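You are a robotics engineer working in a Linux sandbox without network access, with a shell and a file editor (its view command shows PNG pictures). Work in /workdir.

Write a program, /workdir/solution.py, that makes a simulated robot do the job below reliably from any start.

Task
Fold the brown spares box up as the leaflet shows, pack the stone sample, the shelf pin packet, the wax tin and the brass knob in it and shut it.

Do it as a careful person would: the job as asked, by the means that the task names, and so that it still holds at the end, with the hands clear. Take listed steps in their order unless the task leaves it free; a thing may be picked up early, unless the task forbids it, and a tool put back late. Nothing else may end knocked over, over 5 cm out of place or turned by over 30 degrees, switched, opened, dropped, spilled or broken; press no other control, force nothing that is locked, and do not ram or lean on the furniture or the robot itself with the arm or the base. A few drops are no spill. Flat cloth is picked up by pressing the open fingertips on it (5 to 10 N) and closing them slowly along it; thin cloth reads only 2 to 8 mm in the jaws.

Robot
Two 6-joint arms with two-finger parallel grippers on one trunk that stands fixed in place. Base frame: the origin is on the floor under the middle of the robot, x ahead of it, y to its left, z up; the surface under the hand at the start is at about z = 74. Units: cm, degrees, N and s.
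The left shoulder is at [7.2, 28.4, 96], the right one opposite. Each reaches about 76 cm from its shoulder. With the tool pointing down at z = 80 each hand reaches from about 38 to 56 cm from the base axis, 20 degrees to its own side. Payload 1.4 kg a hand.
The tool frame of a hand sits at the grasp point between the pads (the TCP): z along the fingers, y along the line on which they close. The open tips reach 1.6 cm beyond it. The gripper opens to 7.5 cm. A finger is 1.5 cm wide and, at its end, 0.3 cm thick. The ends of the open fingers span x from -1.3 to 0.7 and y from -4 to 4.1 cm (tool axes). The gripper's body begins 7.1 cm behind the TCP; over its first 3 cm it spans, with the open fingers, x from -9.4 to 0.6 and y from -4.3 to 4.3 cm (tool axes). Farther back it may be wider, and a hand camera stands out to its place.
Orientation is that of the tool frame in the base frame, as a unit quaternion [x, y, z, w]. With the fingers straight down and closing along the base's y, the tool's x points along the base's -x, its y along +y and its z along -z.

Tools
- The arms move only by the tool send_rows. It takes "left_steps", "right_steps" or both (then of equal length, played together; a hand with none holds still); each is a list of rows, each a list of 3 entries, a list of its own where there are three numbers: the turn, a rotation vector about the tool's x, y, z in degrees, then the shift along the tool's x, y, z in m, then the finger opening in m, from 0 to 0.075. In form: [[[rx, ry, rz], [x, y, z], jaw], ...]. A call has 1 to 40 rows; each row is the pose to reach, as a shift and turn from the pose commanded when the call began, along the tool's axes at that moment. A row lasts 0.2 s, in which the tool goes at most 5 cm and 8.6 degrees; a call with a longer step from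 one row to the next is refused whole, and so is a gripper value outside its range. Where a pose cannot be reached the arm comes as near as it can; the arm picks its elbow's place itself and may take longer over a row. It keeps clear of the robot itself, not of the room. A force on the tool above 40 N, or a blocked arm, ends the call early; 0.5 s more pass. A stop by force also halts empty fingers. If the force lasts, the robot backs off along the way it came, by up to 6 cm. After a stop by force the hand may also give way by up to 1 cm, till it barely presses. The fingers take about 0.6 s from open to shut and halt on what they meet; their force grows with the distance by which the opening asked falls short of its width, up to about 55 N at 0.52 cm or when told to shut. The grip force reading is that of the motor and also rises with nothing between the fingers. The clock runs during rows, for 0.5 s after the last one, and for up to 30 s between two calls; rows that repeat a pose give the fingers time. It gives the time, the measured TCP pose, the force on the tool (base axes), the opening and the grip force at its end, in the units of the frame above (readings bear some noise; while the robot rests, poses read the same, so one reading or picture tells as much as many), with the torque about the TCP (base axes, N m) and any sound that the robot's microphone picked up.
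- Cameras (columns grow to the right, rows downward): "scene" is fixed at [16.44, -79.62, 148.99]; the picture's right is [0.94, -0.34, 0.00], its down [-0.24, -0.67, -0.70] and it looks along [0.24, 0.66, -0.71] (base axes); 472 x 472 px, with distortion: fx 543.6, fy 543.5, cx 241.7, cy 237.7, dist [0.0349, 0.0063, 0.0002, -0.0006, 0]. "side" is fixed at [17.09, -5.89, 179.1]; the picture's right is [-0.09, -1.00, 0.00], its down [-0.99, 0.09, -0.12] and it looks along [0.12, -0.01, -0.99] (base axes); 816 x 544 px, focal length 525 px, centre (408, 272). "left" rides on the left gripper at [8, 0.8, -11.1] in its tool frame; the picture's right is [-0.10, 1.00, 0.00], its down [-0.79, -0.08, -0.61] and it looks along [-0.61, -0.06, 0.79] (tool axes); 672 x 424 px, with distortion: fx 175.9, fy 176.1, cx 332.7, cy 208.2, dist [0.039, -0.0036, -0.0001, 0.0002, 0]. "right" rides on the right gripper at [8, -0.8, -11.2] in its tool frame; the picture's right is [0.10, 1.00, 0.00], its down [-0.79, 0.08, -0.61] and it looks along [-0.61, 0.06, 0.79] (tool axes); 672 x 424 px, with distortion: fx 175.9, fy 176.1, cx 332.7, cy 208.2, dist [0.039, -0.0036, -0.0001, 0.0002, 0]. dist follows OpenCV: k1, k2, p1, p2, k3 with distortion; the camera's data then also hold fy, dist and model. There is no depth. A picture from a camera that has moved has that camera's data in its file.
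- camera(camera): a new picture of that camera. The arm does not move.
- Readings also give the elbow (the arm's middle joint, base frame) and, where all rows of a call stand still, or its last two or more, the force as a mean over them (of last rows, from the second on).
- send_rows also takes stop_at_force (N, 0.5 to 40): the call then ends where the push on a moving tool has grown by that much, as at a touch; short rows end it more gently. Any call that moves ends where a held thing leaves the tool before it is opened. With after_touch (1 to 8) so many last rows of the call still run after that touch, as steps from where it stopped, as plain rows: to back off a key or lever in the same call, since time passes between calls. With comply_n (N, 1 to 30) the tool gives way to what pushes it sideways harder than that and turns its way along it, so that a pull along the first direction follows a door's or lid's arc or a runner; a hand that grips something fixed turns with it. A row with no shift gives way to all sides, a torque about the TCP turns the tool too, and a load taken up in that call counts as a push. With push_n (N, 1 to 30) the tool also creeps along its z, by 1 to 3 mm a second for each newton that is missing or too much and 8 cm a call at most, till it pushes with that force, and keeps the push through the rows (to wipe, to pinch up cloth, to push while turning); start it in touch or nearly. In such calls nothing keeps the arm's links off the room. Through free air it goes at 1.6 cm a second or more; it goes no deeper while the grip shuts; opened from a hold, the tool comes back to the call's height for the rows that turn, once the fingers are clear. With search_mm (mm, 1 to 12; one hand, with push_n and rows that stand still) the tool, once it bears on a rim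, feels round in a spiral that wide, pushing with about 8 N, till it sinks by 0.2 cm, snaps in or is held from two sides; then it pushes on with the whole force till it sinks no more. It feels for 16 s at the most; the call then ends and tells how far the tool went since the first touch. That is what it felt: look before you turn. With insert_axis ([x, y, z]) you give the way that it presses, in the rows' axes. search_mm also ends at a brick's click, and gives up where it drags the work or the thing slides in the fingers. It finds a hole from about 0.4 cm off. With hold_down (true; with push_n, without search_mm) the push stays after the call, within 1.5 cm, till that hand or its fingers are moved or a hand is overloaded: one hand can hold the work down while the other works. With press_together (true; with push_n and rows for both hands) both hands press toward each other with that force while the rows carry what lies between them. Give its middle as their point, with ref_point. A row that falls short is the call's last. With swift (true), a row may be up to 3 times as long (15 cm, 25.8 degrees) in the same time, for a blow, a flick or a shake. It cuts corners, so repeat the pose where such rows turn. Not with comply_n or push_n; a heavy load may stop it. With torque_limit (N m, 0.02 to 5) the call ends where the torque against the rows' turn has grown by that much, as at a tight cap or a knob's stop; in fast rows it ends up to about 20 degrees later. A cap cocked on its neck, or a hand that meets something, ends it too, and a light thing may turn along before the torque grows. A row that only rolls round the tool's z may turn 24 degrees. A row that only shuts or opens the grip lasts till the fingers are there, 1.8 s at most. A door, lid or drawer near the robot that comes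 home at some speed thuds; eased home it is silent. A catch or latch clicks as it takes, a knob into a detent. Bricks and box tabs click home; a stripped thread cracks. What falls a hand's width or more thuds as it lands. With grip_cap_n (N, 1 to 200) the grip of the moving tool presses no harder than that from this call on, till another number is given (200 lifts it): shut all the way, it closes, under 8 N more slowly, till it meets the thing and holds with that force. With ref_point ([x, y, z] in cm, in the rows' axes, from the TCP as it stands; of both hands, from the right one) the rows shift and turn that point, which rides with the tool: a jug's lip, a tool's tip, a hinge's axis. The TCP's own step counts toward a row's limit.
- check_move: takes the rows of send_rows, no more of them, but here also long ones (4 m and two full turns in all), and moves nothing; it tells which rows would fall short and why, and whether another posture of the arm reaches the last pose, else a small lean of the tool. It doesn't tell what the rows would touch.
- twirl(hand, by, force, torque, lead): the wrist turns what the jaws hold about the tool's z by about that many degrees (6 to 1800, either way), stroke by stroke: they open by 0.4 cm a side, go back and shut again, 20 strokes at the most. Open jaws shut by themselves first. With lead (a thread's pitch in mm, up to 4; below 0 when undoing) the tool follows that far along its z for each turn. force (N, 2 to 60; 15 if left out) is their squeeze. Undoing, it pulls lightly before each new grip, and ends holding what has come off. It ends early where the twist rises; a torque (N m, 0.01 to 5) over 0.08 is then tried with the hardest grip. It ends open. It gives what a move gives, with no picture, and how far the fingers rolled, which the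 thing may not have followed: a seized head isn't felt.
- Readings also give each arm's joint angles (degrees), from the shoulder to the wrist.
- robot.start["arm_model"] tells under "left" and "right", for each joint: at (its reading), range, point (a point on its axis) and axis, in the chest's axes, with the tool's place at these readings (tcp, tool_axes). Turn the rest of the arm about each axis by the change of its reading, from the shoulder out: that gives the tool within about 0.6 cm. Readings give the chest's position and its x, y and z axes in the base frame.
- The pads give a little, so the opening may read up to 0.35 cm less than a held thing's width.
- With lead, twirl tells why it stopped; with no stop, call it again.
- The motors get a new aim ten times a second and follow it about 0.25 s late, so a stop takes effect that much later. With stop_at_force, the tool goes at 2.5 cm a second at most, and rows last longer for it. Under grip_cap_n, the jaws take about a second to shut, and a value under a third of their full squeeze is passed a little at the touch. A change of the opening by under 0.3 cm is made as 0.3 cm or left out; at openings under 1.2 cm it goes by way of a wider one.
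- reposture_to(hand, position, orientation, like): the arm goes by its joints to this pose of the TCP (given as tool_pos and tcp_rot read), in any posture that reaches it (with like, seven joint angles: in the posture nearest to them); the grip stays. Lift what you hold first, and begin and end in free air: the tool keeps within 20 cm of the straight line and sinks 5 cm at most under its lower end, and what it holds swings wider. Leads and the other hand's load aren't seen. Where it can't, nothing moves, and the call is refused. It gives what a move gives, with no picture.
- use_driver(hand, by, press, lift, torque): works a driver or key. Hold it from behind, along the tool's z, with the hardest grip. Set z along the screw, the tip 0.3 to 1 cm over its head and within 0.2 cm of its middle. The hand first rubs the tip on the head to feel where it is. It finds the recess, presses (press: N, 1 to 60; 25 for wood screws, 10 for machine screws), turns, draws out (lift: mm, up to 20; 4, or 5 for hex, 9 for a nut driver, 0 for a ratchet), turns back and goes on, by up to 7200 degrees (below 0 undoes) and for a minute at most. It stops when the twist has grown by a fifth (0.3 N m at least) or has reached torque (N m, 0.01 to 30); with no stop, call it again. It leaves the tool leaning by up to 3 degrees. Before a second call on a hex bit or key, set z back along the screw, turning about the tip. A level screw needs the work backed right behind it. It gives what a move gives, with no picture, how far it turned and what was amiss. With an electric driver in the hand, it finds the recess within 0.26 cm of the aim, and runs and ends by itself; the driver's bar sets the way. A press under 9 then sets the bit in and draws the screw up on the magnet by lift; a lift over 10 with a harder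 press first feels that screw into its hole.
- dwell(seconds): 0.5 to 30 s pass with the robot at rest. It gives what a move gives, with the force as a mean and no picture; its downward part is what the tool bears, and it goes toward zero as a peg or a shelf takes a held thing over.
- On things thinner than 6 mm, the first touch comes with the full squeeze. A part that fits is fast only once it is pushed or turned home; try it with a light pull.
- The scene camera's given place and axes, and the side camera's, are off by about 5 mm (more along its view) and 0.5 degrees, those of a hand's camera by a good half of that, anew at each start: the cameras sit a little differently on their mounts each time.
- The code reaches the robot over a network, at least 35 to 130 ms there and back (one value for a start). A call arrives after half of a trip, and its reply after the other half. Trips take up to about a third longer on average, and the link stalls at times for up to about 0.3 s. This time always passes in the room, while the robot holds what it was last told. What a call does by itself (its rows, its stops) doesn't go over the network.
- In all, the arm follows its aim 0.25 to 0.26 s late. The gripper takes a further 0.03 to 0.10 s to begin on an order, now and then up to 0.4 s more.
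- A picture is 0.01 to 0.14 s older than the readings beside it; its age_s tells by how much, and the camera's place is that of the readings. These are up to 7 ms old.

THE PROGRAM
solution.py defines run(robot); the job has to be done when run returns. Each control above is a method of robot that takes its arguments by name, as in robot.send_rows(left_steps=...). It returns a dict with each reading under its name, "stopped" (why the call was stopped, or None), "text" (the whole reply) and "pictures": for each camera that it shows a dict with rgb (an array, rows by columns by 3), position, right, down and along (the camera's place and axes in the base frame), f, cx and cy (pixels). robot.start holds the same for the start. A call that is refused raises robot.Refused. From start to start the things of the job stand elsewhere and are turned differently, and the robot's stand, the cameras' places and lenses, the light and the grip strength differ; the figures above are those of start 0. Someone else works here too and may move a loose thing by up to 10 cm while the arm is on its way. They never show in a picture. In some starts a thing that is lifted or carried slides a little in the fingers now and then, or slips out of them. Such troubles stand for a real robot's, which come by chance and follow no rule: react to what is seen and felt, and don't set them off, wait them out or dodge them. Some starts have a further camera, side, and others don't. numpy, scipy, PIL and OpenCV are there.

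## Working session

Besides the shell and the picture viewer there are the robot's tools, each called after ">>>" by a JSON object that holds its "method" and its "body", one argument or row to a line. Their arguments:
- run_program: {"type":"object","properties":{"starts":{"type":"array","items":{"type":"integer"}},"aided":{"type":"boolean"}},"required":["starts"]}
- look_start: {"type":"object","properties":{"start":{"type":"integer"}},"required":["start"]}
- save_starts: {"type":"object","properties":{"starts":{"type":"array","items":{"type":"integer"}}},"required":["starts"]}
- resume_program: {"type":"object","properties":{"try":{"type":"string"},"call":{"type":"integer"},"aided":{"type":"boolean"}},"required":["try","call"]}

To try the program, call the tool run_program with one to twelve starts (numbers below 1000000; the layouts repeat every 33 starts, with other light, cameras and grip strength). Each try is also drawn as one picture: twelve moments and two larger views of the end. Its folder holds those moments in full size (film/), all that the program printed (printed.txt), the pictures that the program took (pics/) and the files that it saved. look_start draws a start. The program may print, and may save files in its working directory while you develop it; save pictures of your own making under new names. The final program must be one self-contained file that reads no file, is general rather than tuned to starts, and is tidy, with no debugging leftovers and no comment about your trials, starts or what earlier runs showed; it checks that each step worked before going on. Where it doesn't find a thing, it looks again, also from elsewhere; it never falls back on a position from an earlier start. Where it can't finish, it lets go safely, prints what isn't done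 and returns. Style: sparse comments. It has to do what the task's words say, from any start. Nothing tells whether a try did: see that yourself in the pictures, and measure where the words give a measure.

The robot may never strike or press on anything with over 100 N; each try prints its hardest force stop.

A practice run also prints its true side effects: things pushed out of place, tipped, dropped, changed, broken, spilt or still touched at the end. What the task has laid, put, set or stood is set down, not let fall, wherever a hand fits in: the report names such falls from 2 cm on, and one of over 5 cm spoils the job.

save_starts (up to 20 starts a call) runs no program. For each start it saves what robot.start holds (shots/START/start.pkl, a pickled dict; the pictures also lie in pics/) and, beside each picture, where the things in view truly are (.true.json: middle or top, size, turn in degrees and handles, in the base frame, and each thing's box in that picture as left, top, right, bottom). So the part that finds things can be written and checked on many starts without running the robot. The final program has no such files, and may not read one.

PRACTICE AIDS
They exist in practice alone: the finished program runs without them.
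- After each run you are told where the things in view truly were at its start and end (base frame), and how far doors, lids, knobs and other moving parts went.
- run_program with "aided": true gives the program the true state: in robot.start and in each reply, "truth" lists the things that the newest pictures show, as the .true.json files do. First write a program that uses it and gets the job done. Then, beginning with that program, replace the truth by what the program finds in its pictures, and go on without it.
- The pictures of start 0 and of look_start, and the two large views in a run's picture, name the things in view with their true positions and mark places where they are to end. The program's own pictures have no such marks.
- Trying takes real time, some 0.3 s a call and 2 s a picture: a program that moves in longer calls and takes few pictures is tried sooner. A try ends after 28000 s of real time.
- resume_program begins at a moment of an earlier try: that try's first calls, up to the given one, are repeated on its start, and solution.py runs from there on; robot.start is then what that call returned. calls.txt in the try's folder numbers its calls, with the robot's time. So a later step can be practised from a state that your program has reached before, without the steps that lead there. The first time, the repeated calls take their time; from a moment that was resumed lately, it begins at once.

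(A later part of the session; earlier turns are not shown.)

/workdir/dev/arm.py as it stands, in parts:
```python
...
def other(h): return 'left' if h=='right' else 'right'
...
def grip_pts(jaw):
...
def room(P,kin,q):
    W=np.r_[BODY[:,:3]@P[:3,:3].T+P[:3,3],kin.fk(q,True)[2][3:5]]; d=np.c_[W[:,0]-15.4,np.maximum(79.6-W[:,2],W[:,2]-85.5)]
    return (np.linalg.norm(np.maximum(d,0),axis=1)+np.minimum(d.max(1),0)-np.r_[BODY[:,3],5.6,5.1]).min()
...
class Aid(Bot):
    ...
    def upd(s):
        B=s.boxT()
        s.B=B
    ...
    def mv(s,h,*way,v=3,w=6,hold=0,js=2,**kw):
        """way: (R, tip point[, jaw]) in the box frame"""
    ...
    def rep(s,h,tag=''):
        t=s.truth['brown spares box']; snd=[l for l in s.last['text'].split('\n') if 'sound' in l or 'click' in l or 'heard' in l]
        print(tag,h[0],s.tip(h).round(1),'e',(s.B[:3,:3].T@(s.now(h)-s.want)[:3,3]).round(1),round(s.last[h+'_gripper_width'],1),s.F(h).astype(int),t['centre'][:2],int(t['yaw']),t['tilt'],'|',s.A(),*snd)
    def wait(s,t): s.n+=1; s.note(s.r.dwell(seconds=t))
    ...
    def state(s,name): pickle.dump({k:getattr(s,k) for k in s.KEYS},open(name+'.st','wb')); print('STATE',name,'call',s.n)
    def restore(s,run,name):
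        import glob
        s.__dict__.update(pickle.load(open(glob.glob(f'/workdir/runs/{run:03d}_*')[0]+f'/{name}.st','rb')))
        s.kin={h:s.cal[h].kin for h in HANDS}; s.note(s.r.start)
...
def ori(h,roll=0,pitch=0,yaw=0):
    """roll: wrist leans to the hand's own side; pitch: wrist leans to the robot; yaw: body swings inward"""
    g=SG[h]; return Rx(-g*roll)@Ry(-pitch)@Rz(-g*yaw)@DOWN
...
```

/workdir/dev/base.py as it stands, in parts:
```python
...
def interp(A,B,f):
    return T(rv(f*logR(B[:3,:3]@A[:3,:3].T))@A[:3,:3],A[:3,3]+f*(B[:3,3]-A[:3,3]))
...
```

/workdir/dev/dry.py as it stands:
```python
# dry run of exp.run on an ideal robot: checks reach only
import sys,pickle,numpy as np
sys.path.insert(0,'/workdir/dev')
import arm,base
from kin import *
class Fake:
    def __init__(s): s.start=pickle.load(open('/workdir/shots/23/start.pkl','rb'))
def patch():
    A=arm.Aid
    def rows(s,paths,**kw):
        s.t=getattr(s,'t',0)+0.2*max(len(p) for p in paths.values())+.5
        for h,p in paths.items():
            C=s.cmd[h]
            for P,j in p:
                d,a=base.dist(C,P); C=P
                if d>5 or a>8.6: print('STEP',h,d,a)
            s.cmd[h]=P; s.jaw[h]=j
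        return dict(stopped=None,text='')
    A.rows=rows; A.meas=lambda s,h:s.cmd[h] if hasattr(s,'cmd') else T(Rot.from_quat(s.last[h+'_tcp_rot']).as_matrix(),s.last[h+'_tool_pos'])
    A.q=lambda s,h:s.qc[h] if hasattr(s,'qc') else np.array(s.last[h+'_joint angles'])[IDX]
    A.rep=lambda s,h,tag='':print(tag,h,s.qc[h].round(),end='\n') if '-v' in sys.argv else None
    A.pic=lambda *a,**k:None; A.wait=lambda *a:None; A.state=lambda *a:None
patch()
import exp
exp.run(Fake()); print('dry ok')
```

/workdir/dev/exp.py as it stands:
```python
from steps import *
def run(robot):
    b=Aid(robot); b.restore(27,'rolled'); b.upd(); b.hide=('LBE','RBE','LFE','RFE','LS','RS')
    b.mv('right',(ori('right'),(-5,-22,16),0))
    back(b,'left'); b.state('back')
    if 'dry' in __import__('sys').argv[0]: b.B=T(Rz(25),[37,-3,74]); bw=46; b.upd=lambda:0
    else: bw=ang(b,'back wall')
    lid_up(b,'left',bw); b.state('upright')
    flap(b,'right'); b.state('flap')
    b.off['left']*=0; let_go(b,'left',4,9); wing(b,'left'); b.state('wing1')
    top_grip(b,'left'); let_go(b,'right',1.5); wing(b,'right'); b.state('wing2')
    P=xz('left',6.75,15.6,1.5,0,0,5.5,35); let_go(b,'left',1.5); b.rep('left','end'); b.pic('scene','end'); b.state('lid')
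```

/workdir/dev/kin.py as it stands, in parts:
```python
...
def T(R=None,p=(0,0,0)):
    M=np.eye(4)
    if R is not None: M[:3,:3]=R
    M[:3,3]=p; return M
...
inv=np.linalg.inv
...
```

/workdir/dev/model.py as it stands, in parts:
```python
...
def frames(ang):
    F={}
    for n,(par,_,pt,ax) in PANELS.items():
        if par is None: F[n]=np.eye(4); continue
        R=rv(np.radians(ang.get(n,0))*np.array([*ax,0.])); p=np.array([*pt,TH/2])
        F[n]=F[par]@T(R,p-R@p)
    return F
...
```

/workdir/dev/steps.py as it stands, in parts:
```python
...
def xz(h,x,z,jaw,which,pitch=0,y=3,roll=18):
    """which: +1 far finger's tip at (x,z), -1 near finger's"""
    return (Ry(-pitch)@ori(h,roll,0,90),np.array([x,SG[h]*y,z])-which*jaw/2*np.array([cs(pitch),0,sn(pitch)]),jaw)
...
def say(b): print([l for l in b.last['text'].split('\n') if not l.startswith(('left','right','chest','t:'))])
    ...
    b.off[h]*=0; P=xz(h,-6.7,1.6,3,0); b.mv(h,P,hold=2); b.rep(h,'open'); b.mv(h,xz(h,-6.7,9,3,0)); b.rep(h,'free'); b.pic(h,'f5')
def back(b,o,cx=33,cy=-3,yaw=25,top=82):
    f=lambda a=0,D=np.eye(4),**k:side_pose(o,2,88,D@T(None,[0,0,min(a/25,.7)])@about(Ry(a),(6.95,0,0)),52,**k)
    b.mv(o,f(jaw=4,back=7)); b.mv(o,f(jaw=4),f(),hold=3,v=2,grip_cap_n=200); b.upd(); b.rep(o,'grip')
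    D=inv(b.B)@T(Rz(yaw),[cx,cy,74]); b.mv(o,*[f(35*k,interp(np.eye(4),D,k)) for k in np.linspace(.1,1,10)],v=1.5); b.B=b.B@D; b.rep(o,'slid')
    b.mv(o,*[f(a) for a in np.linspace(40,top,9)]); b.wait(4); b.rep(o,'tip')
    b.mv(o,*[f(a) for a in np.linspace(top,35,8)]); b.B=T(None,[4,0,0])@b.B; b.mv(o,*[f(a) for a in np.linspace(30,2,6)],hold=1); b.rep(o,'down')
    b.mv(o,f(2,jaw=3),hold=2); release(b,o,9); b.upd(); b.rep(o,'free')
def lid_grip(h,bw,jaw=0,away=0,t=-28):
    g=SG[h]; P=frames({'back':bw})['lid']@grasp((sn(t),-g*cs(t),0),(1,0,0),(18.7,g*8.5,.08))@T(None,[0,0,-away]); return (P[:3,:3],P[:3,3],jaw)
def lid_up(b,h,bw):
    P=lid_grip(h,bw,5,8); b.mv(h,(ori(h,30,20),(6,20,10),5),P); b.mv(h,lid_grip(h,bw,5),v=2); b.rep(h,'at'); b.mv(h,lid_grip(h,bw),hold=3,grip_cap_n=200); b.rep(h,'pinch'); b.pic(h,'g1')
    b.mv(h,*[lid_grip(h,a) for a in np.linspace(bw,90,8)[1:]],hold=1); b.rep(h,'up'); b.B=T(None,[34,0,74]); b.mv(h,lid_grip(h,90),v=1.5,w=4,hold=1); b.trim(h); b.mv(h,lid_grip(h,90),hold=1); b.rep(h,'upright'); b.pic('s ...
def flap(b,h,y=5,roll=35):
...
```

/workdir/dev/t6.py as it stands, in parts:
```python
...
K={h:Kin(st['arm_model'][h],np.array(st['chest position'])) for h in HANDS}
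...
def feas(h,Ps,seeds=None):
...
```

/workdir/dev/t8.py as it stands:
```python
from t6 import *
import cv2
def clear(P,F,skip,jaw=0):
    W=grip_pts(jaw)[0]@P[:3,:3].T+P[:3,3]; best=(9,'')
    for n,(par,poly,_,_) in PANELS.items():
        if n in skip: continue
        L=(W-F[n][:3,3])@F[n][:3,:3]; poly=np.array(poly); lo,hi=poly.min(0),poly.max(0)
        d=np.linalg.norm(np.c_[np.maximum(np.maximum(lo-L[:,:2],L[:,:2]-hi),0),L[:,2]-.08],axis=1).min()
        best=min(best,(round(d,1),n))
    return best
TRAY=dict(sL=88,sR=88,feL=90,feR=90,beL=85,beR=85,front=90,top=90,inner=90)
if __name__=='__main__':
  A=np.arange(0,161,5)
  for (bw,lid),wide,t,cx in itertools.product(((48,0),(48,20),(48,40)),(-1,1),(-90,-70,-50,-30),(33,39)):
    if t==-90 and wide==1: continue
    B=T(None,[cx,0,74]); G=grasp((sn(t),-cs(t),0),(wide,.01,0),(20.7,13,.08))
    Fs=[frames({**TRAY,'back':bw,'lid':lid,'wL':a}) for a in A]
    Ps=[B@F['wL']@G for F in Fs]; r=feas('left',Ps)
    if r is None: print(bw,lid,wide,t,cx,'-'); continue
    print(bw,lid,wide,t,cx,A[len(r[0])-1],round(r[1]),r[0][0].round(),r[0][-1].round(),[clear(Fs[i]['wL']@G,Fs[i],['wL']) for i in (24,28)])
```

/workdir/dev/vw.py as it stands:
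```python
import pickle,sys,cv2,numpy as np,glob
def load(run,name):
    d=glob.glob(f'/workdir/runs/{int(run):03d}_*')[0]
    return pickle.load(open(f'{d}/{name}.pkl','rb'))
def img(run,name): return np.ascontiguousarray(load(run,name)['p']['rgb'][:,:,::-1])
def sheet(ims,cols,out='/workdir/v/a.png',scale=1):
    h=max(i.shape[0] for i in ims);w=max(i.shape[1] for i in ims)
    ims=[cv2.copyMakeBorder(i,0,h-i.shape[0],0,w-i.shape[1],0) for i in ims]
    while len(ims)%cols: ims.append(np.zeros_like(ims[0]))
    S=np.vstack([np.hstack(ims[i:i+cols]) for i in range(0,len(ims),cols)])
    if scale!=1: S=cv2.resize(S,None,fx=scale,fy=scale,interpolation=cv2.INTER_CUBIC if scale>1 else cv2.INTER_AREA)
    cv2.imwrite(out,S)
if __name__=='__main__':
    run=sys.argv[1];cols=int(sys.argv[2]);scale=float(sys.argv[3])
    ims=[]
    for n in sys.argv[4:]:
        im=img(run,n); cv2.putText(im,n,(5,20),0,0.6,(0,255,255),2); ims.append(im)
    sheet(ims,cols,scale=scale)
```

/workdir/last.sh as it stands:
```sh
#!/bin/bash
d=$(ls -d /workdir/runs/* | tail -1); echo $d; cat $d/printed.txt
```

```bash
cd /workdir/dev; cat > t10.py <<'E'
from t8 import *
for cx,cy,yaw,t in itertools.product((36,),(-3,-8),(25,35,45,55),(-20,-30,-40)):
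    B=T(Rz(yaw),[cx,cy,74]); out=[]
    for th in (24,32,40,50,70):
        Ps=[B@T(*lid_grip('left',th,0,a,t)[:2]) for a in (7,0)]
        rr=feas('left',Ps); out.append('-' if rr is None or len(rr[0])<2 else (round(rr[1]),round(room(Ps[0],K['left'],rr[0][0]))))
    P=B@T(*lid_grip('left',28,0,0,t)[:2])
    print(cx,cy,yaw,t,out,(grip_pts(4)[0]@P[:3,:3].T+P[:3,3])[:,2].min().round(1))
E
python3 t10.py
```

```text
[[-148.  -88.    2.  -88.    2. -118.]
 [ 173.  118.  175.   88.  178.  118.]]
36 -3 25 -20 [(6, 20), (8, 20), (11, 19), (14, 18), (22, 15)] 75.7
36 -3 25 -30 ['-', (9, 23), (17, 22), (21, 20), (29, 16)] 77.1
36 -3 25 -40 ['-', '-', (3, 25), (23, 23), (37, 18)] 77.3
36 -3 35 -20 [(6, 14), (10, 13), (13, 13), (17, 12), (22, 9)] 75.7
36 -3 35 -30 [(11, 17), (14, 16), (17, 15), (22, 14), (35, 10)] 77.1
36 -3 35 -40 ['-', (17, 19), (23, 18), (28, 17), (41, 13)] 77.3
36 -3 45 -20 [(10, 8), (13, 8), (17, 7), (20, 6), (7, 4)] 75.7
36 -3 45 -30 [(10, 11), (14, 10), (18, 9), (25, 8), (20, 5)] 77.1
36 -3 45 -40 [(13, 14), (18, 13), (22, 12), (29, 10), (34, 8)] 77.3
36 -3 55 -20 ['-', '-', '-', (3, 1), '-'] 75.7
36 -3 55 -30 [(11, 4), (16, 4), (21, 3), (15, 2), (8, 1)] 77.1
36 -3 55 -40 [(13, 7), (18, 6), (24, 6), (30, 5), (22, 4)] 77.3
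36 -8 25 -20 [(7, 20), (10, 20), (13, 19), (18, 18), (29, 15)] 75.7
36 -8 25 -30 [(10, 23), (13, 23), (17, 22), (22, 20), (34, 16)] 77.1
36 -8 25 -40 ['-', '-', (19, 25), (28, 23), (40, 18)] 77.3
36 -8 35 -20 [(11, 14), (15, 13), (18, 13), (24, 12), (21, 9)] 75.7
36 -8 35 -30 [(10, 17), (14, 16), (19, 15), (25, 14), (33, 10)] 77.1
36 -8 35 -40 [(13, 20), (18, 19), (22, 18), (29, 17), (46, 13)] 77.3
36 -8 45 -20 [(2, 8), (8, 7), (13, 7), (17, 6), (7, 4)] 75.7
36 -8 45 -30 [(13, 11), (18, 10), (23, 9), (29, 8), (20, 5)] 77.1
36 -8 45 -40 [(13, 14), (18, 13), (24, 12), (33, 10), (34, 8)] 77.3
36 -8 55 -20 ['-', '-', '-', (1, 1), '-'] 75.7
36 -8 55 -30 [(5, 4), (14, 4), (16, 3), (12, 2), (10, 1)] 77.1
36 -8 55 -40 [(15, 7), (21, 6), (28, 6), (26, 5), (24, 4)] 77.3
```

```bash
cd /workdir/dev; python3 - <<'E'
s=open('steps.py').read()
s=s.replace("def back(b,o,cx=33,cy=-3,yaw=25,top=82)","def back(b,o,cx=33,cy=-4,yaw=37,top=92)")
s=s.replace("def lid_grip(h,bw,jaw=0,away=0,t=-28):\n    g=SG[h]; P=frames({'back':bw})","def lid_grip(h,bw,jaw=0,away=0,t=-33,lid=5):\n    g=SG[h]; P=frames({'back':bw-lid,'lid':lid})")
s=s.replace("b.mv(h,(ori(h,30,20),(6,20,10),5),P);","b.mv(h,(ori(h,40,10),(10,19,12),5),P);")
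s=s.replace("b.mv(h,*[lid_grip(h,a) for a in np.linspace(bw,90,8)[1:]],hold=1); b.rep(h,'up');","b.mv(h,*[lid_grip(h,a) for a in np.linspace(bw,70,6)[1:]],hold=1); b.rep(h,'up');")
open('steps.py','w').write(s)
E
sed -i 's/T(Rz(25),\[37,-3,74\]); bw=46/T(Rz(37),[37,-4,74]); bw=36/; s/bw=ang(b,.back wall.)/bw=ang(b,"back wall")+5/' exp.py; python3 dry.py | grep -v holder
```

```text
dry ok
```

>>> {"method": "resume_program", "body": {
  "try": "027_start23",
  "call": 143,
  "aided": true
}}

```text
start 23: the program ran to its end; ended at 404 s after 52 calls; force stops 0; side effects: spares lid is still touched; spares flap is still touched; picture: runs/032_start23/film.png
truly, at the start (base frame, cm): brown spares box middle [39.1, 3.3, 74.1], turned -87.0 degrees; stone sample middle [30.2, 27.3, 74.9], turned 141.0 degrees; brown spares box inside top [39.2, 3.3, 74.2], turned -87.0 degrees; shelf pin packet middle [42.7, 30.9, 74.9], turned -20.0 degrees; wax tin middle [51.6, -18.9, 74.9], turned -76.0 degrees; brass knob middle [42.5, -22.5, 75.0], turned 91.0 degrees; brown spares box left side middle [38.5, 16.0, 74.1], turned to 0.0 degrees (shut 90.0, open 0.0); brown spares box left front ear middle [28.9, 15.5, 74.1], turned to -0.0 degrees (shut 90.0, open 0.0); brown spares box left back ear middle [48.0, 16.4, 74.1], turned to 0.0 degrees (shut 90.0, open 0.0); brown spares box front wall middle [29.5, 2.9, 74.1], turned to -0.0 degrees (shut 90.0, open 0.0); brown spares box wall top middle [26.7, 2.7, 74.1], turned to -0.0 degrees (shut 90.0, open 0.0); brown spares box back wall middle [48.7, 3.7, 74.1], turned to -0.0 degrees (shut 90.0, open 0.0); brown spares box inner wall middle [23.9, 2.6, 74.1], turned to -0.0 degrees (shut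 90.0, open 0.0); brown spares box left lid wing middle [57.7, 15.9, 74.1], turned to 0.0 degrees (shut 90.0, open 0.0); brown spares box lid middle [57.9, 4.1, 74.1], turned to 0.0 degrees (shut 90.0, open 0.0); brown spares box right side middle [39.7, -9.4, 74.1], turned to 0.0 degrees (shut 90.0, open 0.0)
truly, at the end (base frame, cm): brown spares box middle [35.0, 3.6, 77.2], turned -89.0 degrees; stone sample middle [30.2, 27.3, 74.9], turned 141.0 degrees; brown spares box inside top [35.0, 3.6, 77.3], turned -89.0 degrees; shelf pin packet middle [42.7, 30.9, 74.9], turned -20.0 degrees; wax tin middle [51.6, -18.9, 74.9], turned -76.0 degrees; brass knob middle [42.5, -22.5, 75.0], turned 91.0 degrees; brown spares box left lid wing middle [39.3, 13.6, 92.5], turned to 86.0 degrees (shut 90.0, open 0.0); brown spares box lid flap middle [40.8, 3.8, 96.6], turned to 161.2 degrees (shut 90.0, open 0.0); brown spares box lid middle [41.5, 3.8, 92.1], turned to 4.1 degrees (shut 90.0, open 0.0); brown spares box left back ear middle [39.7, 11.1, 82.6], turned to 87.5 degrees (shut 90.0, open 0.0); brown spares box right lid wing middle [39.7, -6.1, 92.5], turned to 88.3 degrees (shut 90.0, open 0.0); brown spares box back wall middle [41.4, 3.8, 82.9], turned to 59.6 degrees (shut 90.0, open 0.0); brown spares box left side middle [33.5, 13.7, 79.5], turned to 88.6 degrees (shut 90.0, open 0.0); brown spares box right back ear middle [40.1, -3.7, 82.6], turned to 87.5 degrees (shut 90.0, open 0.0); brown spares box right side middle [34.0, -6.6, 79.5], turned to 88.6 degrees (shut 90.0, open 0.0); brown spares box wall top middle [26.6, 3.4, 78.9], turned to 73.6 degrees (shut 90.0, open 0.0)
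truly, parts that move: brown spares box left side turns from 90 (shut) to 0 (open) degrees: 0 at the start, 0 to 88.7 on the way, 88.6 at the end; brown spares box left front ear turns from 90 (shut) to 0 (open) degrees: -0 at the start, -0 to 89.8 on the way, 89.6 at the end; brown spares box left back ear turns from 90 (shut) to 0 (open) degrees: 0 at the start, 0 to 89.4 on the way, 87.5 at the end; brown spares box front wall turns from 90 (shut) to 0 (open) degrees: -0 at the start, -0 to 89.6 on the way, 89.6 at the end; brown spares box wall top turns from 90 (shut) to 0 (open) degrees: -0 at the start, -0 to 73.6 on the way, 73.6 at the end; brown spares box back wall turns from 90 (shut) to 0 (open) degrees: -0 at the start, -0 to 86.8 on the way, 59.6 at the end; brown spares box inner wall turns from 90 (shut) to 0 (open) degrees: -0 at the start, -0 to 105.3 on the way, 105.2 at the end; brown spares box left lid wing turns from 90 (shut) to 0 (open) degrees: 0 at the start, 0 to 148.9 on the way, 86 at the end
1 -0.2 ]
a120 r [ 5.8 -5.  17.3] e [-0.6  0.   0.1] 4.5 [-1  0  3] [32.9, 0.3] -91 0 | FW:90 WT:74 BW:80 IW:105 lid:9 LF:116
  holder [-0.24  0.12 -0.2 ]
a150 r [ 6.8 -4.9 16.1] e [-0.8  0.1  0. ] 4.5 [-4 -1  0] [33.1, 0.2] -90 0 | FW:90 WT:74 BW:80 IW:105 lid:9 LF:134
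  holder [-0.11  0.15 -0.21]
pinch r [ 6.8 -4.8 15.5] e [0.2 0.2 0. ] 0.5 [3 1 0] [33.4, 0.3] -91 0 | FW:90 WT:74 BW:81 IW:105 lid:10 LF:172
STATE flap call 171
behind l [ 8.8 13.1 14. ] e [-0.4  0.1 -0. ] 0.0 [-1  0  1] [33.4, -0.1] -91 2 | FW:90 WT:74 BW:81 IW:105 lid:9 LF:172
a45 l [ 5.3 12.5 13.7] e [ 0.6  0.6 -0.3] 0.0 [4 3 0] [32.1, -0.9] -88 1 | FW:90 WT:74 BW:82 IW:105 LLW:12 lid:8 LF:172
  holder [-1.01 -0.45  0.45]
a90 l [ 3.6 10.3 13.6] e [-0.2  0.5 -0.4] 0.0 [3 2 1] [32.0, -1.3] -88 1 | FW:90 WT:74 BW:81 IW:105 LLW:69 lid:10 LF:172
  holder [-1.02 -0.59  0.37]
a135 l [ 3.9  8.3 13.3] e [-0.8  0.7 -0.7] 0.0 [ 3  1 -1] [32.7, -1.1] -90 2 | FW:90 WT:74 BW:80 IW:105 LLW:115 lid:11 LF:172
  holder [-0.56 -0.58  0.4 ]
a180 l [ 6.   7.1 13.3] e [-0.9  0.5 -0.7] 0.0 [-6  2  0] [33.8, -0.7] -92 2 | FW:90 WT:74 BW:81 IW:105 LLW:149 lid:11 LF:172
  holder [-0.03 -0.39  0.54]
rest l [ 4.1 19.1 20.9] e [ 0.2  0.1 -0.1] 0.0 [-3 -1 -1] [33.8, -0.2] -92 2 | FW:90 WT:74 BW:81 IW:105 LLW:86 lid:9 LF:172
STATE wing1 call 181
top grip l [ 6.9  5.5 15.4] e [ 0.1 -0.  -0.2] 0.6 [1 1 1] [33.6, -0.2] -91 2 | FW:90 WT:74 BW:81 IW:105 LLW:86 lid:9 LF:172
behind r [  8.7 -13.2  14.6] e [-0.5 -0.2  0.6] 0.0 [1 1 3] [33.7, -0.2] -91 2 | FW:90 WT:74 BW:82 IW:105 LLW:86 lid:9 LF:172
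a45 r [  5.3 -12.7  14.3] e [ 0.7 -0.7  0.3] 0.0 [ 6 -3 -2] [32.3, 0.4] -92 1 | FW:90 WT:74 BW:82 IW:105 LLW:86 lid:8 RLW:14 LF:172
  holder [-0.71  0.29 -0.35]
a90 r [  3.8 -10.4  14.3] e [ 0.  -0.7  0.3] 0.0 [ 4 -3  0] [32.3, 0.9] -92 1 | FW:90 WT:74 BW:82 IW:105 LLW:86 lid:9 RLW:68 LF:172
  holder [-0.8   0.58 -0.45]
a135 r [ 4.  -8.2 14. ] e [-0.7 -0.6 -0. ] 0.0 [ 1 -1  1] [33.5, 0.7] -91 1 | FW:90 WT:74 BW:82 IW:105 LLW:86 lid:10 RLW:119 LF:172
  holder [-0.    0.51 -0.42]
a180 r [ 6.2 -7.1 14. ] e [-0.7 -0.5  0. ] 0.0 [-6 -1  0] [34.5, 0.4] -90 1 | FW:90 WT:74 BW:82 IW:105 LLW:86 lid:10 RLW:153 LF:172
  holder [ 0.52  0.43 -0.32]
rest r [  3.9 -19.   21.5] e [0.  0.  0.5] 0.0 [-3  0 -1] [34.5, 0.1] -89 1 | FW:90 WT:74 BW:82 IW:105 LLW:86 lid:10 RLW:88 LF:172
STATE wing2 call 193
end l [ 7.1  9.5 21.3] e [ 0.3 -0.  -0. ] 1.5 [ 0  0 -2] [35.1, 3.5] -88 27 | FW:90 WT:74 BW:60 IW:105 LLW:86 lid:4 RLW:88 LF:161
STATE lid call 195
```

```bash
cd /workdir; ./last.sh | head -24; python3 dev/vw.py 32 3 0.9 g1 g2 g3 g4 wleft end
```

```text
/workdir/runs/032_start23
grip l [ 2.  10.2  2.6] e [0.1 0.  0. ] 0.1 [-1 -1  3] [40.6, 3.0] -93 1 | FW:90 WT:74 IW:105
slid l [ 4.9 10.   5.7] e [ 0.5 -0.2  0. ] 0.1 [0 2 0] [34.5, -2.9] -54 33 | FW:90 WT:74 BW:26 IW:105
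tip l [ 9.8 10.3  5.5] e [ 0.1  0.1 -0. ] 0.1 [-2  2  1] [38.8, 0.5] -53 91 | FW:90 WT:74 BW:86 IW:105 lid:5
down l [ 2.3 10.2  3. ] e [0.2 0.1 0.2] 0.1 [0 3 3] [37.0, -3.8] -54 2 | FW:90 WT:74 BW:32 IW:105 lid:5
free l [ 2.  10.2  9. ] e [0.2 0.2 0. ] 3.0 [ 0  0 -3] [37.0, -3.8] -54 0 | FW:90 WT:74 BW:31 IW:105 lid:5
STATE back call 153
at l [16.4  8.6  6.6] e [-0.3  0.1 -0. ] 5.1 [0 1 1] [37.0, -3.8] -54 0 | FW:90 WT:74 BW:31 IW:105
pinch l [16.6  8.4  6.5] e [-0.1 -0.1 -0.1] 0.1 [-4  1  2] [37.0, -3.8] -54 0 | FW:90 WT:74 BW:34 IW:105
up l [11.2  8.7 10.8] e [-0.2  0.2 -0.2] 0.1 [ 2 -1 -2] [36.4, -3.7] -54 1 | FW:90 WT:74 BW:64 IW:105 lid:5
upright l [ 7.4  8.4 11.7] e [-0.  -0.1 -0.1] 0.1 [-4  0  1] [33.4, 0.2] -90 1 | FW:90 WT:74 BW:80 IW:105 lid:8
STATE upright call 161
behind r [ 9.9 -4.9 22.2] e [0.1 0.1 0.7] 1.5 [-3 -1 -1] [33.4, 0.2] -90 1 | FW:90 WT:74 BW:80 IW:105 lid:8
a45 r [ 7.9 -5.  21.8] e [1.4 0.  0.8] 3.7 [6 0 3] [32.7, 0.4] -92 0 | FW:90 WT:74 BW:81 IW:105 lid:8 LF:17
  holder [-0.37  0.12 -0.19]
a90 r [ 6.  -5.  18.9] e [-0.1  0.   0.1] 4.5 [4 0 3] [32.7, 0.4] -92 0 | FW:90 WT:74 BW:81 IW:105 lid:8 LF:95
  holder [-0.35  0.11 -0.2 ]
a120 r [ 5.8 -5.  17.3] e [-0.6  0.   0.1] 4.5 [-1  0  3] [32.9, 0.3] -91 0 | FW:90 WT:74 BW:80 IW:105 lid:9 LF:116
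  holder [-0.24  0.12 -0.2 ]
a150 r [ 6.8 -4.9 16.1] e [-0.8  0.1  0. ] 4.5 [-4 -1  0] [33.1, 0.2] -90 0 | FW:90 WT:74 BW:80 IW:105 lid:9 LF:134
  holder [-0.11  0.15 -0.21]
pinch r [ 6.8 -4.8 15.5] e [0.2 0.2 0. ] 0.5 [3 1 0] [33.4, 0.3] -91 0 | FW:90 WT:74 BW:81 IW:105 lid:10 LF:172
STATE flap call 171
behind l [ 8.8 13.1 14. ] e [-0.4  0.1 -0. ] 0.0 [-1  0  1] [33.4, -0.1] -91 2 | FW:90 WT:74 BW:81 IW:105 lid:9 LF:172
```

View /workdir/v/a.png

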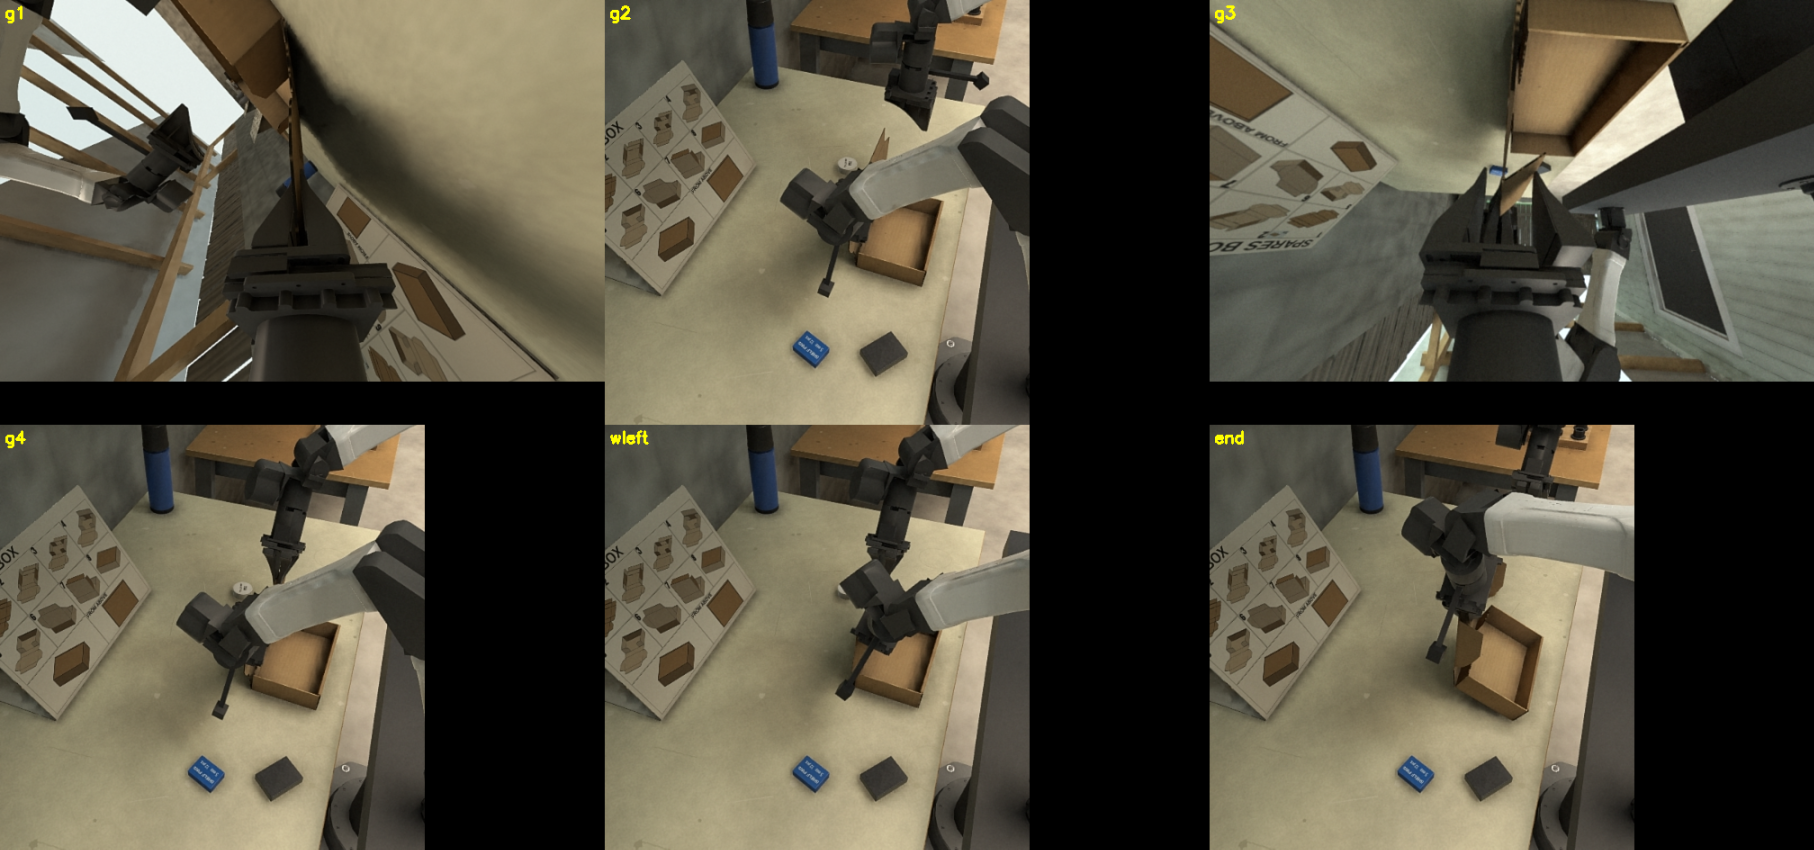

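```bash
cd /workdir/dev
cat >> steps.py <<'E'
def top_pose(h,bw,lid,jaw=0,away=0):
    P=frames({'back':bw,'lid':lid})['lid']@inv(frames({'back':90})['lid'])@T(*xz(h,6.75,15.6,0,0,0,5.5,35)[:2])@T(None,[0,0,-away]); return (P[:3,:3],P[:3,3],jaw)
def hinge(b,h,top=66):
    b.B=T(None,[39,0,74]); b.mv(h,top_pose(h,85,5),v=1.5); b.rep(h,'out')
    for l in (25,45,top): b.mv(h,*[top_pose(h,90,a) for a in np.linspace(l-15,l,4)]); b.rep(h,f'l{l}')
    b.wait(3); b.pic('scene','h1')
    b.mv(h,*[top_pose(h,90-44*k,top-(top-34)*k) for k in np.linspace(.1,.6,7)]); b.rep(h,'back'); b.B=T(None,[35,0,74])
    b.mv(h,*[top_pose(h,90-44*k,top-(top-34)*k) for k in np.linspace(.7,1,4)],v=1.5,hold=1); b.rep(h,'back')
    b.mv(h,top_pose(h,46,34,7),js=.7,hold=1); b.rep(h,'open'); b.mv(h,top_pose(h,46,34,7,6)); b.upd(); b.rep(h,'free'); b.pic('scene','h2')
def stop(b,o):
    f=lambda x,z:xz(o,x,z,0,0,25,6,45)
    b.mv(o,(f(0,0)[0],(-9,SG[o]*17,12),0),f(-8.6,7),f(-8.4,2.2),f(-7.5,2.2)); b.rep(o,'stop')
def shut(b,h):
    g=SG[h]
    def f(bw,lid,s,gap=.5,y=7):
        p=(frames({'back':bw,'lid':lid})['lid']@[12.2+s,g*y,-gap,1])[:3]; return (ori(h,np.interp(bw+lid,[100,170],[50,30]),0,90),p,0)
    b.mv(h,(f(0,0,0)[0],(13,g*20,17),0),f(38,30,7,2.5,16)); b.mv(h,f(38,30,7,2.5)); b.rep(h,'behind')
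    for A in (((45,32),(55,35),(65,38)),((75,40),(85,42),(90,46)),((90,52),(90,58),(90,64)),((90,68),(90,72),(90,76)),((90,80),(90,84)),((90,88),(90,92))):
        b.mv(h,*[f(bw,l,np.interp(l,[40,90],[7,10])) for bw,l in A],v=1); b.rep(h,str(A[-1])); say(b)
        if A[-1][1] in (64,76): b.pic(other(h),f's{A[-1][1]}')
    b.mv(h,f(90,90,10,2),f(90,90,11.5,2,2)); b.rep(h,'off'); b.pic(other(h),'s3')
    b.mv(h,f(90,90,11.5,-.3,2),v=1,hold=2); b.rep(h,'press'); say(b); b.mv(h,f(90,90,11.5,8,2)); b.wait(5); b.rep(h,'end'); b.pic('scene','s4')
E
cat > exp.py <<'E'
from steps import *
import sys
def run(robot):
    b=Aid(robot); b.restore(32,'wing2'); b.hide=('LBE','RBE','LFE','RFE','LS','RS','FW','WT','IW')
    if 'dry' in sys.argv[0]: b.upd=lambda:0
    hinge(b,'left'); b.state('lid'); stop(b,'right'); shut(b,'left'); b.state('shut')
E
python3 dry.py
```

```text
UNREACH left [13.04  8.94 18.85] [ 17.73  57.46  29.3   87.    54.72 -70.48] 3.528917333317497
```

```bash
cd /workdir/dev; python3 - <<'E'
s=open('steps.py').read()
s=s.replace("b.mv(h,top_pose(h,46,34,7,6)); b.upd()","p=top_pose(h,46,34)[1]; R=ori(h,45,0,90); b.mv(h,(R,p+[0,1.5*SG[h],4.2],7),(R,p+[0,10*SG[h],4.5],7)); b.upd()")
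open('steps.py','w').write(s)
E
python3 dry.py -v
```

```text
out left [ 24.  38.  72.  58.  59. -64.]
l25 left [ 32.  12. 119.  13.  72. -62.]
l45 left [ 40.   8. 145. -24.  86. -65.]
l66 left [ 48.  33. 160. -80. 100. -74.]
back left [ 28.  20. 107.  22.  69. -64.]
back left [ 22.  53.  49.  76.  55. -65.]
open left [ 22.  53.  49.  76.  55. -65.]
free left [  7.  35.  73.  69.  46. -83.]
PLATFORM right [-8.6 -6.   7. ] 0.6
PLATFORM right [-8.5 -6.   4.6] -0.6
PLATFORM right [-8.4 -6.   2.2] -0.8
PLATFORM right [-7.5 -6.   2.2] 0.1
stop right [ 48.  19. 167. -59.  77. -45.]
behind left [ 15.  50.  72.  45.  43. -70.]
(65, 38) left [ 18.  30.  99.  35.  45. -66.]
[]
(90, 46) left [ 25.  21. 112.  32.  55. -61.]
[]
(90, 64) left [ 29.  19. 116.  31.  61. -58.]
[]
(90, 76) left [ 32.  19. 119.  29.  65. -56.]
[]
(90, 84) left [ 33.  19. 121.  26.  66. -55.]
[]
(90, 92) left [ 33.  20. 123.  22.  66. -55.]
[]
off left [ 42.  20. 118.  24.  69. -46.]
press left [ 42.  24. 120.  19.  69. -46.]
[]
end left [ 42.  14. 111.  37.  69. -46.]
dry ok
```

```bash
cd /workdir/dev; python3 - <<'E'
s=open('steps.py').read()
s=s.replace("b.B=T(None,[35,0,74])","b.B=T(None,[36.5,0,74])").replace("(top-34)*k","(top-37)*k").replace("top_pose(h,46,34","top_pose(h,46,37").replace("xz(o,x,z,0,0,25,6,45)","xz(o,x,z,0,0,20,6,40)")
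open('steps.py','w').write(s)
E
python3 dry.py
```

```text
[]
[]
[]
[]
[]
[]
NEAR left [-4.55  2.    6.64] 2.1
NEAR left [-4.55  2.    5.88] 1.8
NEAR left [-4.55  2.    5.11] 1.5
[]
dry ok
```

>>> {"method": "resume_program", "body": {
  "try": "032_start23",
  "call": 193,
  "aided": true
}}

```text
start 23: the program ran to its end; ended at 448 s after 28 calls; force stops 0; side effects: spares front is still touched; spares lid is still touched; picture: runs/033_start23/film.png
truly, at the start (base frame, cm): brown spares box middle [39.1, 3.3, 74.1], turned -87.0 degrees; stone sample middle [30.2, 27.3, 74.9], turned 141.0 degrees; brown spares box inside top [39.2, 3.3, 74.2], turned -87.0 degrees; shelf pin packet middle [42.7, 30.9, 74.9], turned -20.0 degrees; wax tin middle [51.6, -18.9, 74.9], turned -76.0 degrees; brass knob middle [42.5, -22.5, 75.0], turned 91.0 degrees; brown spares box left side middle [38.5, 16.0, 74.1], turned to 0.0 degrees (shut 90.0, open 0.0); brown spares box left front ear middle [28.9, 15.5, 74.1], turned to -0.0 degrees (shut 90.0, open 0.0); brown spares box left back ear middle [48.0, 16.4, 74.1], turned to 0.0 degrees (shut 90.0, open 0.0); brown spares box front wall middle [29.5, 2.9, 74.1], turned to -0.0 degrees (shut 90.0, open 0.0); brown spares box wall top middle [26.7, 2.7, 74.1], turned to -0.0 degrees (shut 90.0, open 0.0); brown spares box back wall middle [48.7, 3.7, 74.1], turned to -0.0 degrees (shut 90.0, open 0.0); brown spares box inner wall middle [23.9, 2.6, 74.1], turned to -0.0 degrees (shut 90.0, open 0.0); brown spares box left lid wing middle [57.7, 15.9, 74.1], turned to 0.0 degrees (shut 90.0, open 0.0); brown spares box lid middle [57.9, 4.1, 74.1], turned to 0.0 degrees (shut 90.0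, open 0.0); brown spares box right side middle [39.7, -9.4, 74.1], turned to 0.0 degrees (shut 90.0, open 0.0)
truly, at the end (base frame, cm): brown spares box middle [34.4, -0.5, 74.1], turned -57.0 degrees; stone sample middle [30.2, 27.3, 74.9], turned 141.0 degrees; brown spares box inside top [34.5, -0.4, 74.2], turned -57.0 degrees; shelf pin packet middle [42.7, 30.9, 74.9], turned -20.0 degrees; wax tin middle [51.6, -18.9, 74.9], turned -76.0 degrees; brass knob middle [42.5, -22.5, 75.0], turned 91.0 degrees; brown spares box front wall middle [28.6, -4.3, 76.7], turned to 89.6 degrees (shut 90.0, open 0.0); brown spares box inner wall middle [29.0, -4.0, 76.9], turned to 105.2 degrees (shut 90.0, open 0.0); brown spares box wall top middle [28.8, -4.2, 79.4], turned to 73.6 degrees (shut 90.0, open 0.0); brown spares box right front ear middle [32.7, -10.2, 76.7], turned to 89.6 degrees (shut 90.0, open 0.0); brown spares box lid flap middle [32.0, -2.0, 86.6], turned to 103.2 degrees (shut 90.0, open 0.0); brown spares box lid middle [36.9, 1.2, 83.9], turned to 53.8 degrees (shut 90.0, open 0.0); brown spares box left lid wing middle [30.1, 8.5, 82.7], turned to 86.5 degrees (shut 90.0, open 0.0); brown spares box left front ear middle [24.8, 1.9, 76.7], turned to 89.6 degrees (shut 90.0, open 0.0); brown spares box right side middle [40.0, -8.9, 76.7], turned to 89.4 degrees (shut 90.0, open 0.0); brown spares box right lid wing middle [40.9, -7.9, 82.7], turned to 88.1 degrees (shut 90.0, open 0.0)
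truly, parts that move: brown spares box left side turns from 90 (shut) to 0 (open) degrees: 0 at the start, 0 to 89.4 on the way, 89.4 at the end; brown spares box left front ear turns from 90 (shut) to 0 (open) degrees: -0 at the start, -0 to 89.8 on the way, 89.6 at the end; brown spares box left back ear turns from 90 (shut) to 0 (open) degrees: 0 at the start, 0 to 90 on the way, 89.9 at the end; brown spares box front wall turns from 90 (shut) to 0 (open) degrees: -0 at the start, -0 to 89.6 on the way, 89.6 at the end; brown spares box wall top turns from 90 (shut) to 0 (open) degrees: -0 at the start, -0 to 73.6 on the way, 73.6 at the end; brown spares box back wall turns from 90 (shut) to 0 (open) degrees: -0 at the start, -0 to 90.5 on the way, 90.4 at the end; brown spares box inner wall turns from 90 (shut) to 0 (open) degrees: -0 at the start, -0 to 105.3 on the way, 105.2 at the end; brown spares box left lid wing turns from 90 (shut) to 0 (open) degrees: 0 at the start, 0 to 148.9 on the way, 86.5 at the end
out l [ 7.1  5.5 15.7] e [-0.1  0.   0.1] 0.6 [-4  2  0] [39.0, -0.6] -91 3 | BW:81 LLW:86 lid:9 RLW:88 LF:172
l25 l [ 1.9  5.8 14.2] e [-0.5  0.3 -0.4] 0.6 [ 3 -1 -1] [38.0, 0.1] -91 1 | BW:87 LLW:86 lid:28 RLW:88 LF:172
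l45 l [-0.8  5.7 11.9] e [-0.3  0.2 -0.5] 0.6 [-1  1  1] [38.0, 0.1] -92 0 | BW:89 LLW:86 lid:47 RLW:88 LF:172
l66 l [-2.8  5.7  8.7] e [-0.3  0.2 -0.7] 0.6 [1 0 1] [38.2, 0.1] -92 0 | BW:90 LLW:87 lid:68 RLW:88 LF:172
back l [ 5.6  5.5 14.3] e [0.4 0.  0.1] 0.6 [-3  2 -1] [40.2, -0.6] -90 3 | BW:68 LLW:86 lid:46 RLW:88 LF:172
back l [11.7  5.7 14.1] e [0.1 0.2 0. ] 0.6 [-6  1 -2] [37.5, -0.4] -90 1 | BW:53 LLW:86 lid:34 RLW:88 LF:172
open l [11.3  5.8 13.8] e [-0.3  0.3 -0.2] 7.0 [ 5 -2  1] [37.1, -0.2] -90 0 | BW:44 LLW:86 lid:34 RLW:88 LF:105
free l [11.2 15.8 18.6] e [0.2 0.1 0. ] 7.0 [-5  1 -1] [37.1, -0.2] -90 0 | BW:44 LLW:86 lid:34 RLW:88 LF:105
STATE lid call 204
stop r [-7.7 -6.1  2.5] e [-0.2 -0.1  0.3] 0.0 [-2 -1  2] [37.1, -0.2] -90 0 | BW:44 LLW:86 lid:34 RLW:88 LF:105
behind l [16.1  7.   9. ] e [ 0.  -0.   0.2] 0.0 [-6  1  1] [37.1, -0.2] -90 0 | BW:44 LLW:86 lid:34 RLW:88 LF:105
(65, 38) l [ 8.2  7.  11.6] e [ 0.1 -0.  -0.2] 0.0 [ 3  0 -2] [36.3, -0.5] -86 0 | BW:60 LLW:86 lid:38 RLW:88 LF:104
[]
(90, 46) l [ 2.2  6.9 10.8] e [ 0.1 -0.1 -0. ] 0.0 [ 4 -1  0] [35.2, -0.2] -75 0 | BW:60 LLW:86 lid:45 RLW:88 LF:104
[]
(90, 64) l [-0.3  6.9  9.5] e [ 0.1 -0.1 -0. ] 0.0 [4 0 0] [34.6, 0.3] -68 0 | BW:60 LLW:86 lid:50 RLW:88 LF:104
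[]
(90, 76) l [-1.5  6.8  8.2] e [ 0.3 -0.2  0.1] 0.0 [ 2 -1  1] [34.6, 0.3] -68 0 | BW:60 LLW:87 lid:58 RLW:88 LF:104
[]
(90, 84) l [-2.3  6.8  7. ] e [ 0.2 -0.2  0.1] 0.0 [0 0 4] [34.5, 0.5] -68 0 | BW:60 LLW:87 lid:71 RLW:88 LF:104
[]
(90, 92) l [-2.6  6.7  5.8] e [ 0.5 -0.3  0.2] 0.0 [1 0 3] [34.5, 0.5] -68 0 | BW:90 LLW:88 lid:87 RLW:88 LF:103
[]
off l [-4.4  2.   7.5] e [0.1 0.  0.1] 0.0 [-2  2  2] [34.6, -0.7] -59 0 | BW:90 LLW:88 lid:76 RLW:88 LF:103
NEAR left [-4.55  2.    6.64] 2.1
NEAR left [-4.55  2.    5.88] 1.8
NEAR left [-4.55  2.    5.11] 1.5
press l [-4.5  2.1  5.2] e [0.  0.1 0.1] 0.0 [0 2 7] [34.6, -0.7] -59 0 | BW:90 LLW:88 lid:93 RLW:88 LF:103
[]
end l [-4.6  2.1 13.4] e [-0.1  0.1  0. ] 0.0 [ 1 -1  0] [34.4, -0.5] -57 0 | BW:90 LLW:86 lid:54 RLW:88 LF:103
STATE shut call 221
```

```bash
cd /workdir; python3 dev/vw.py 33 3 0.9 h1 h2 s64 s76 s3 s4
```

```text
(no output)
```

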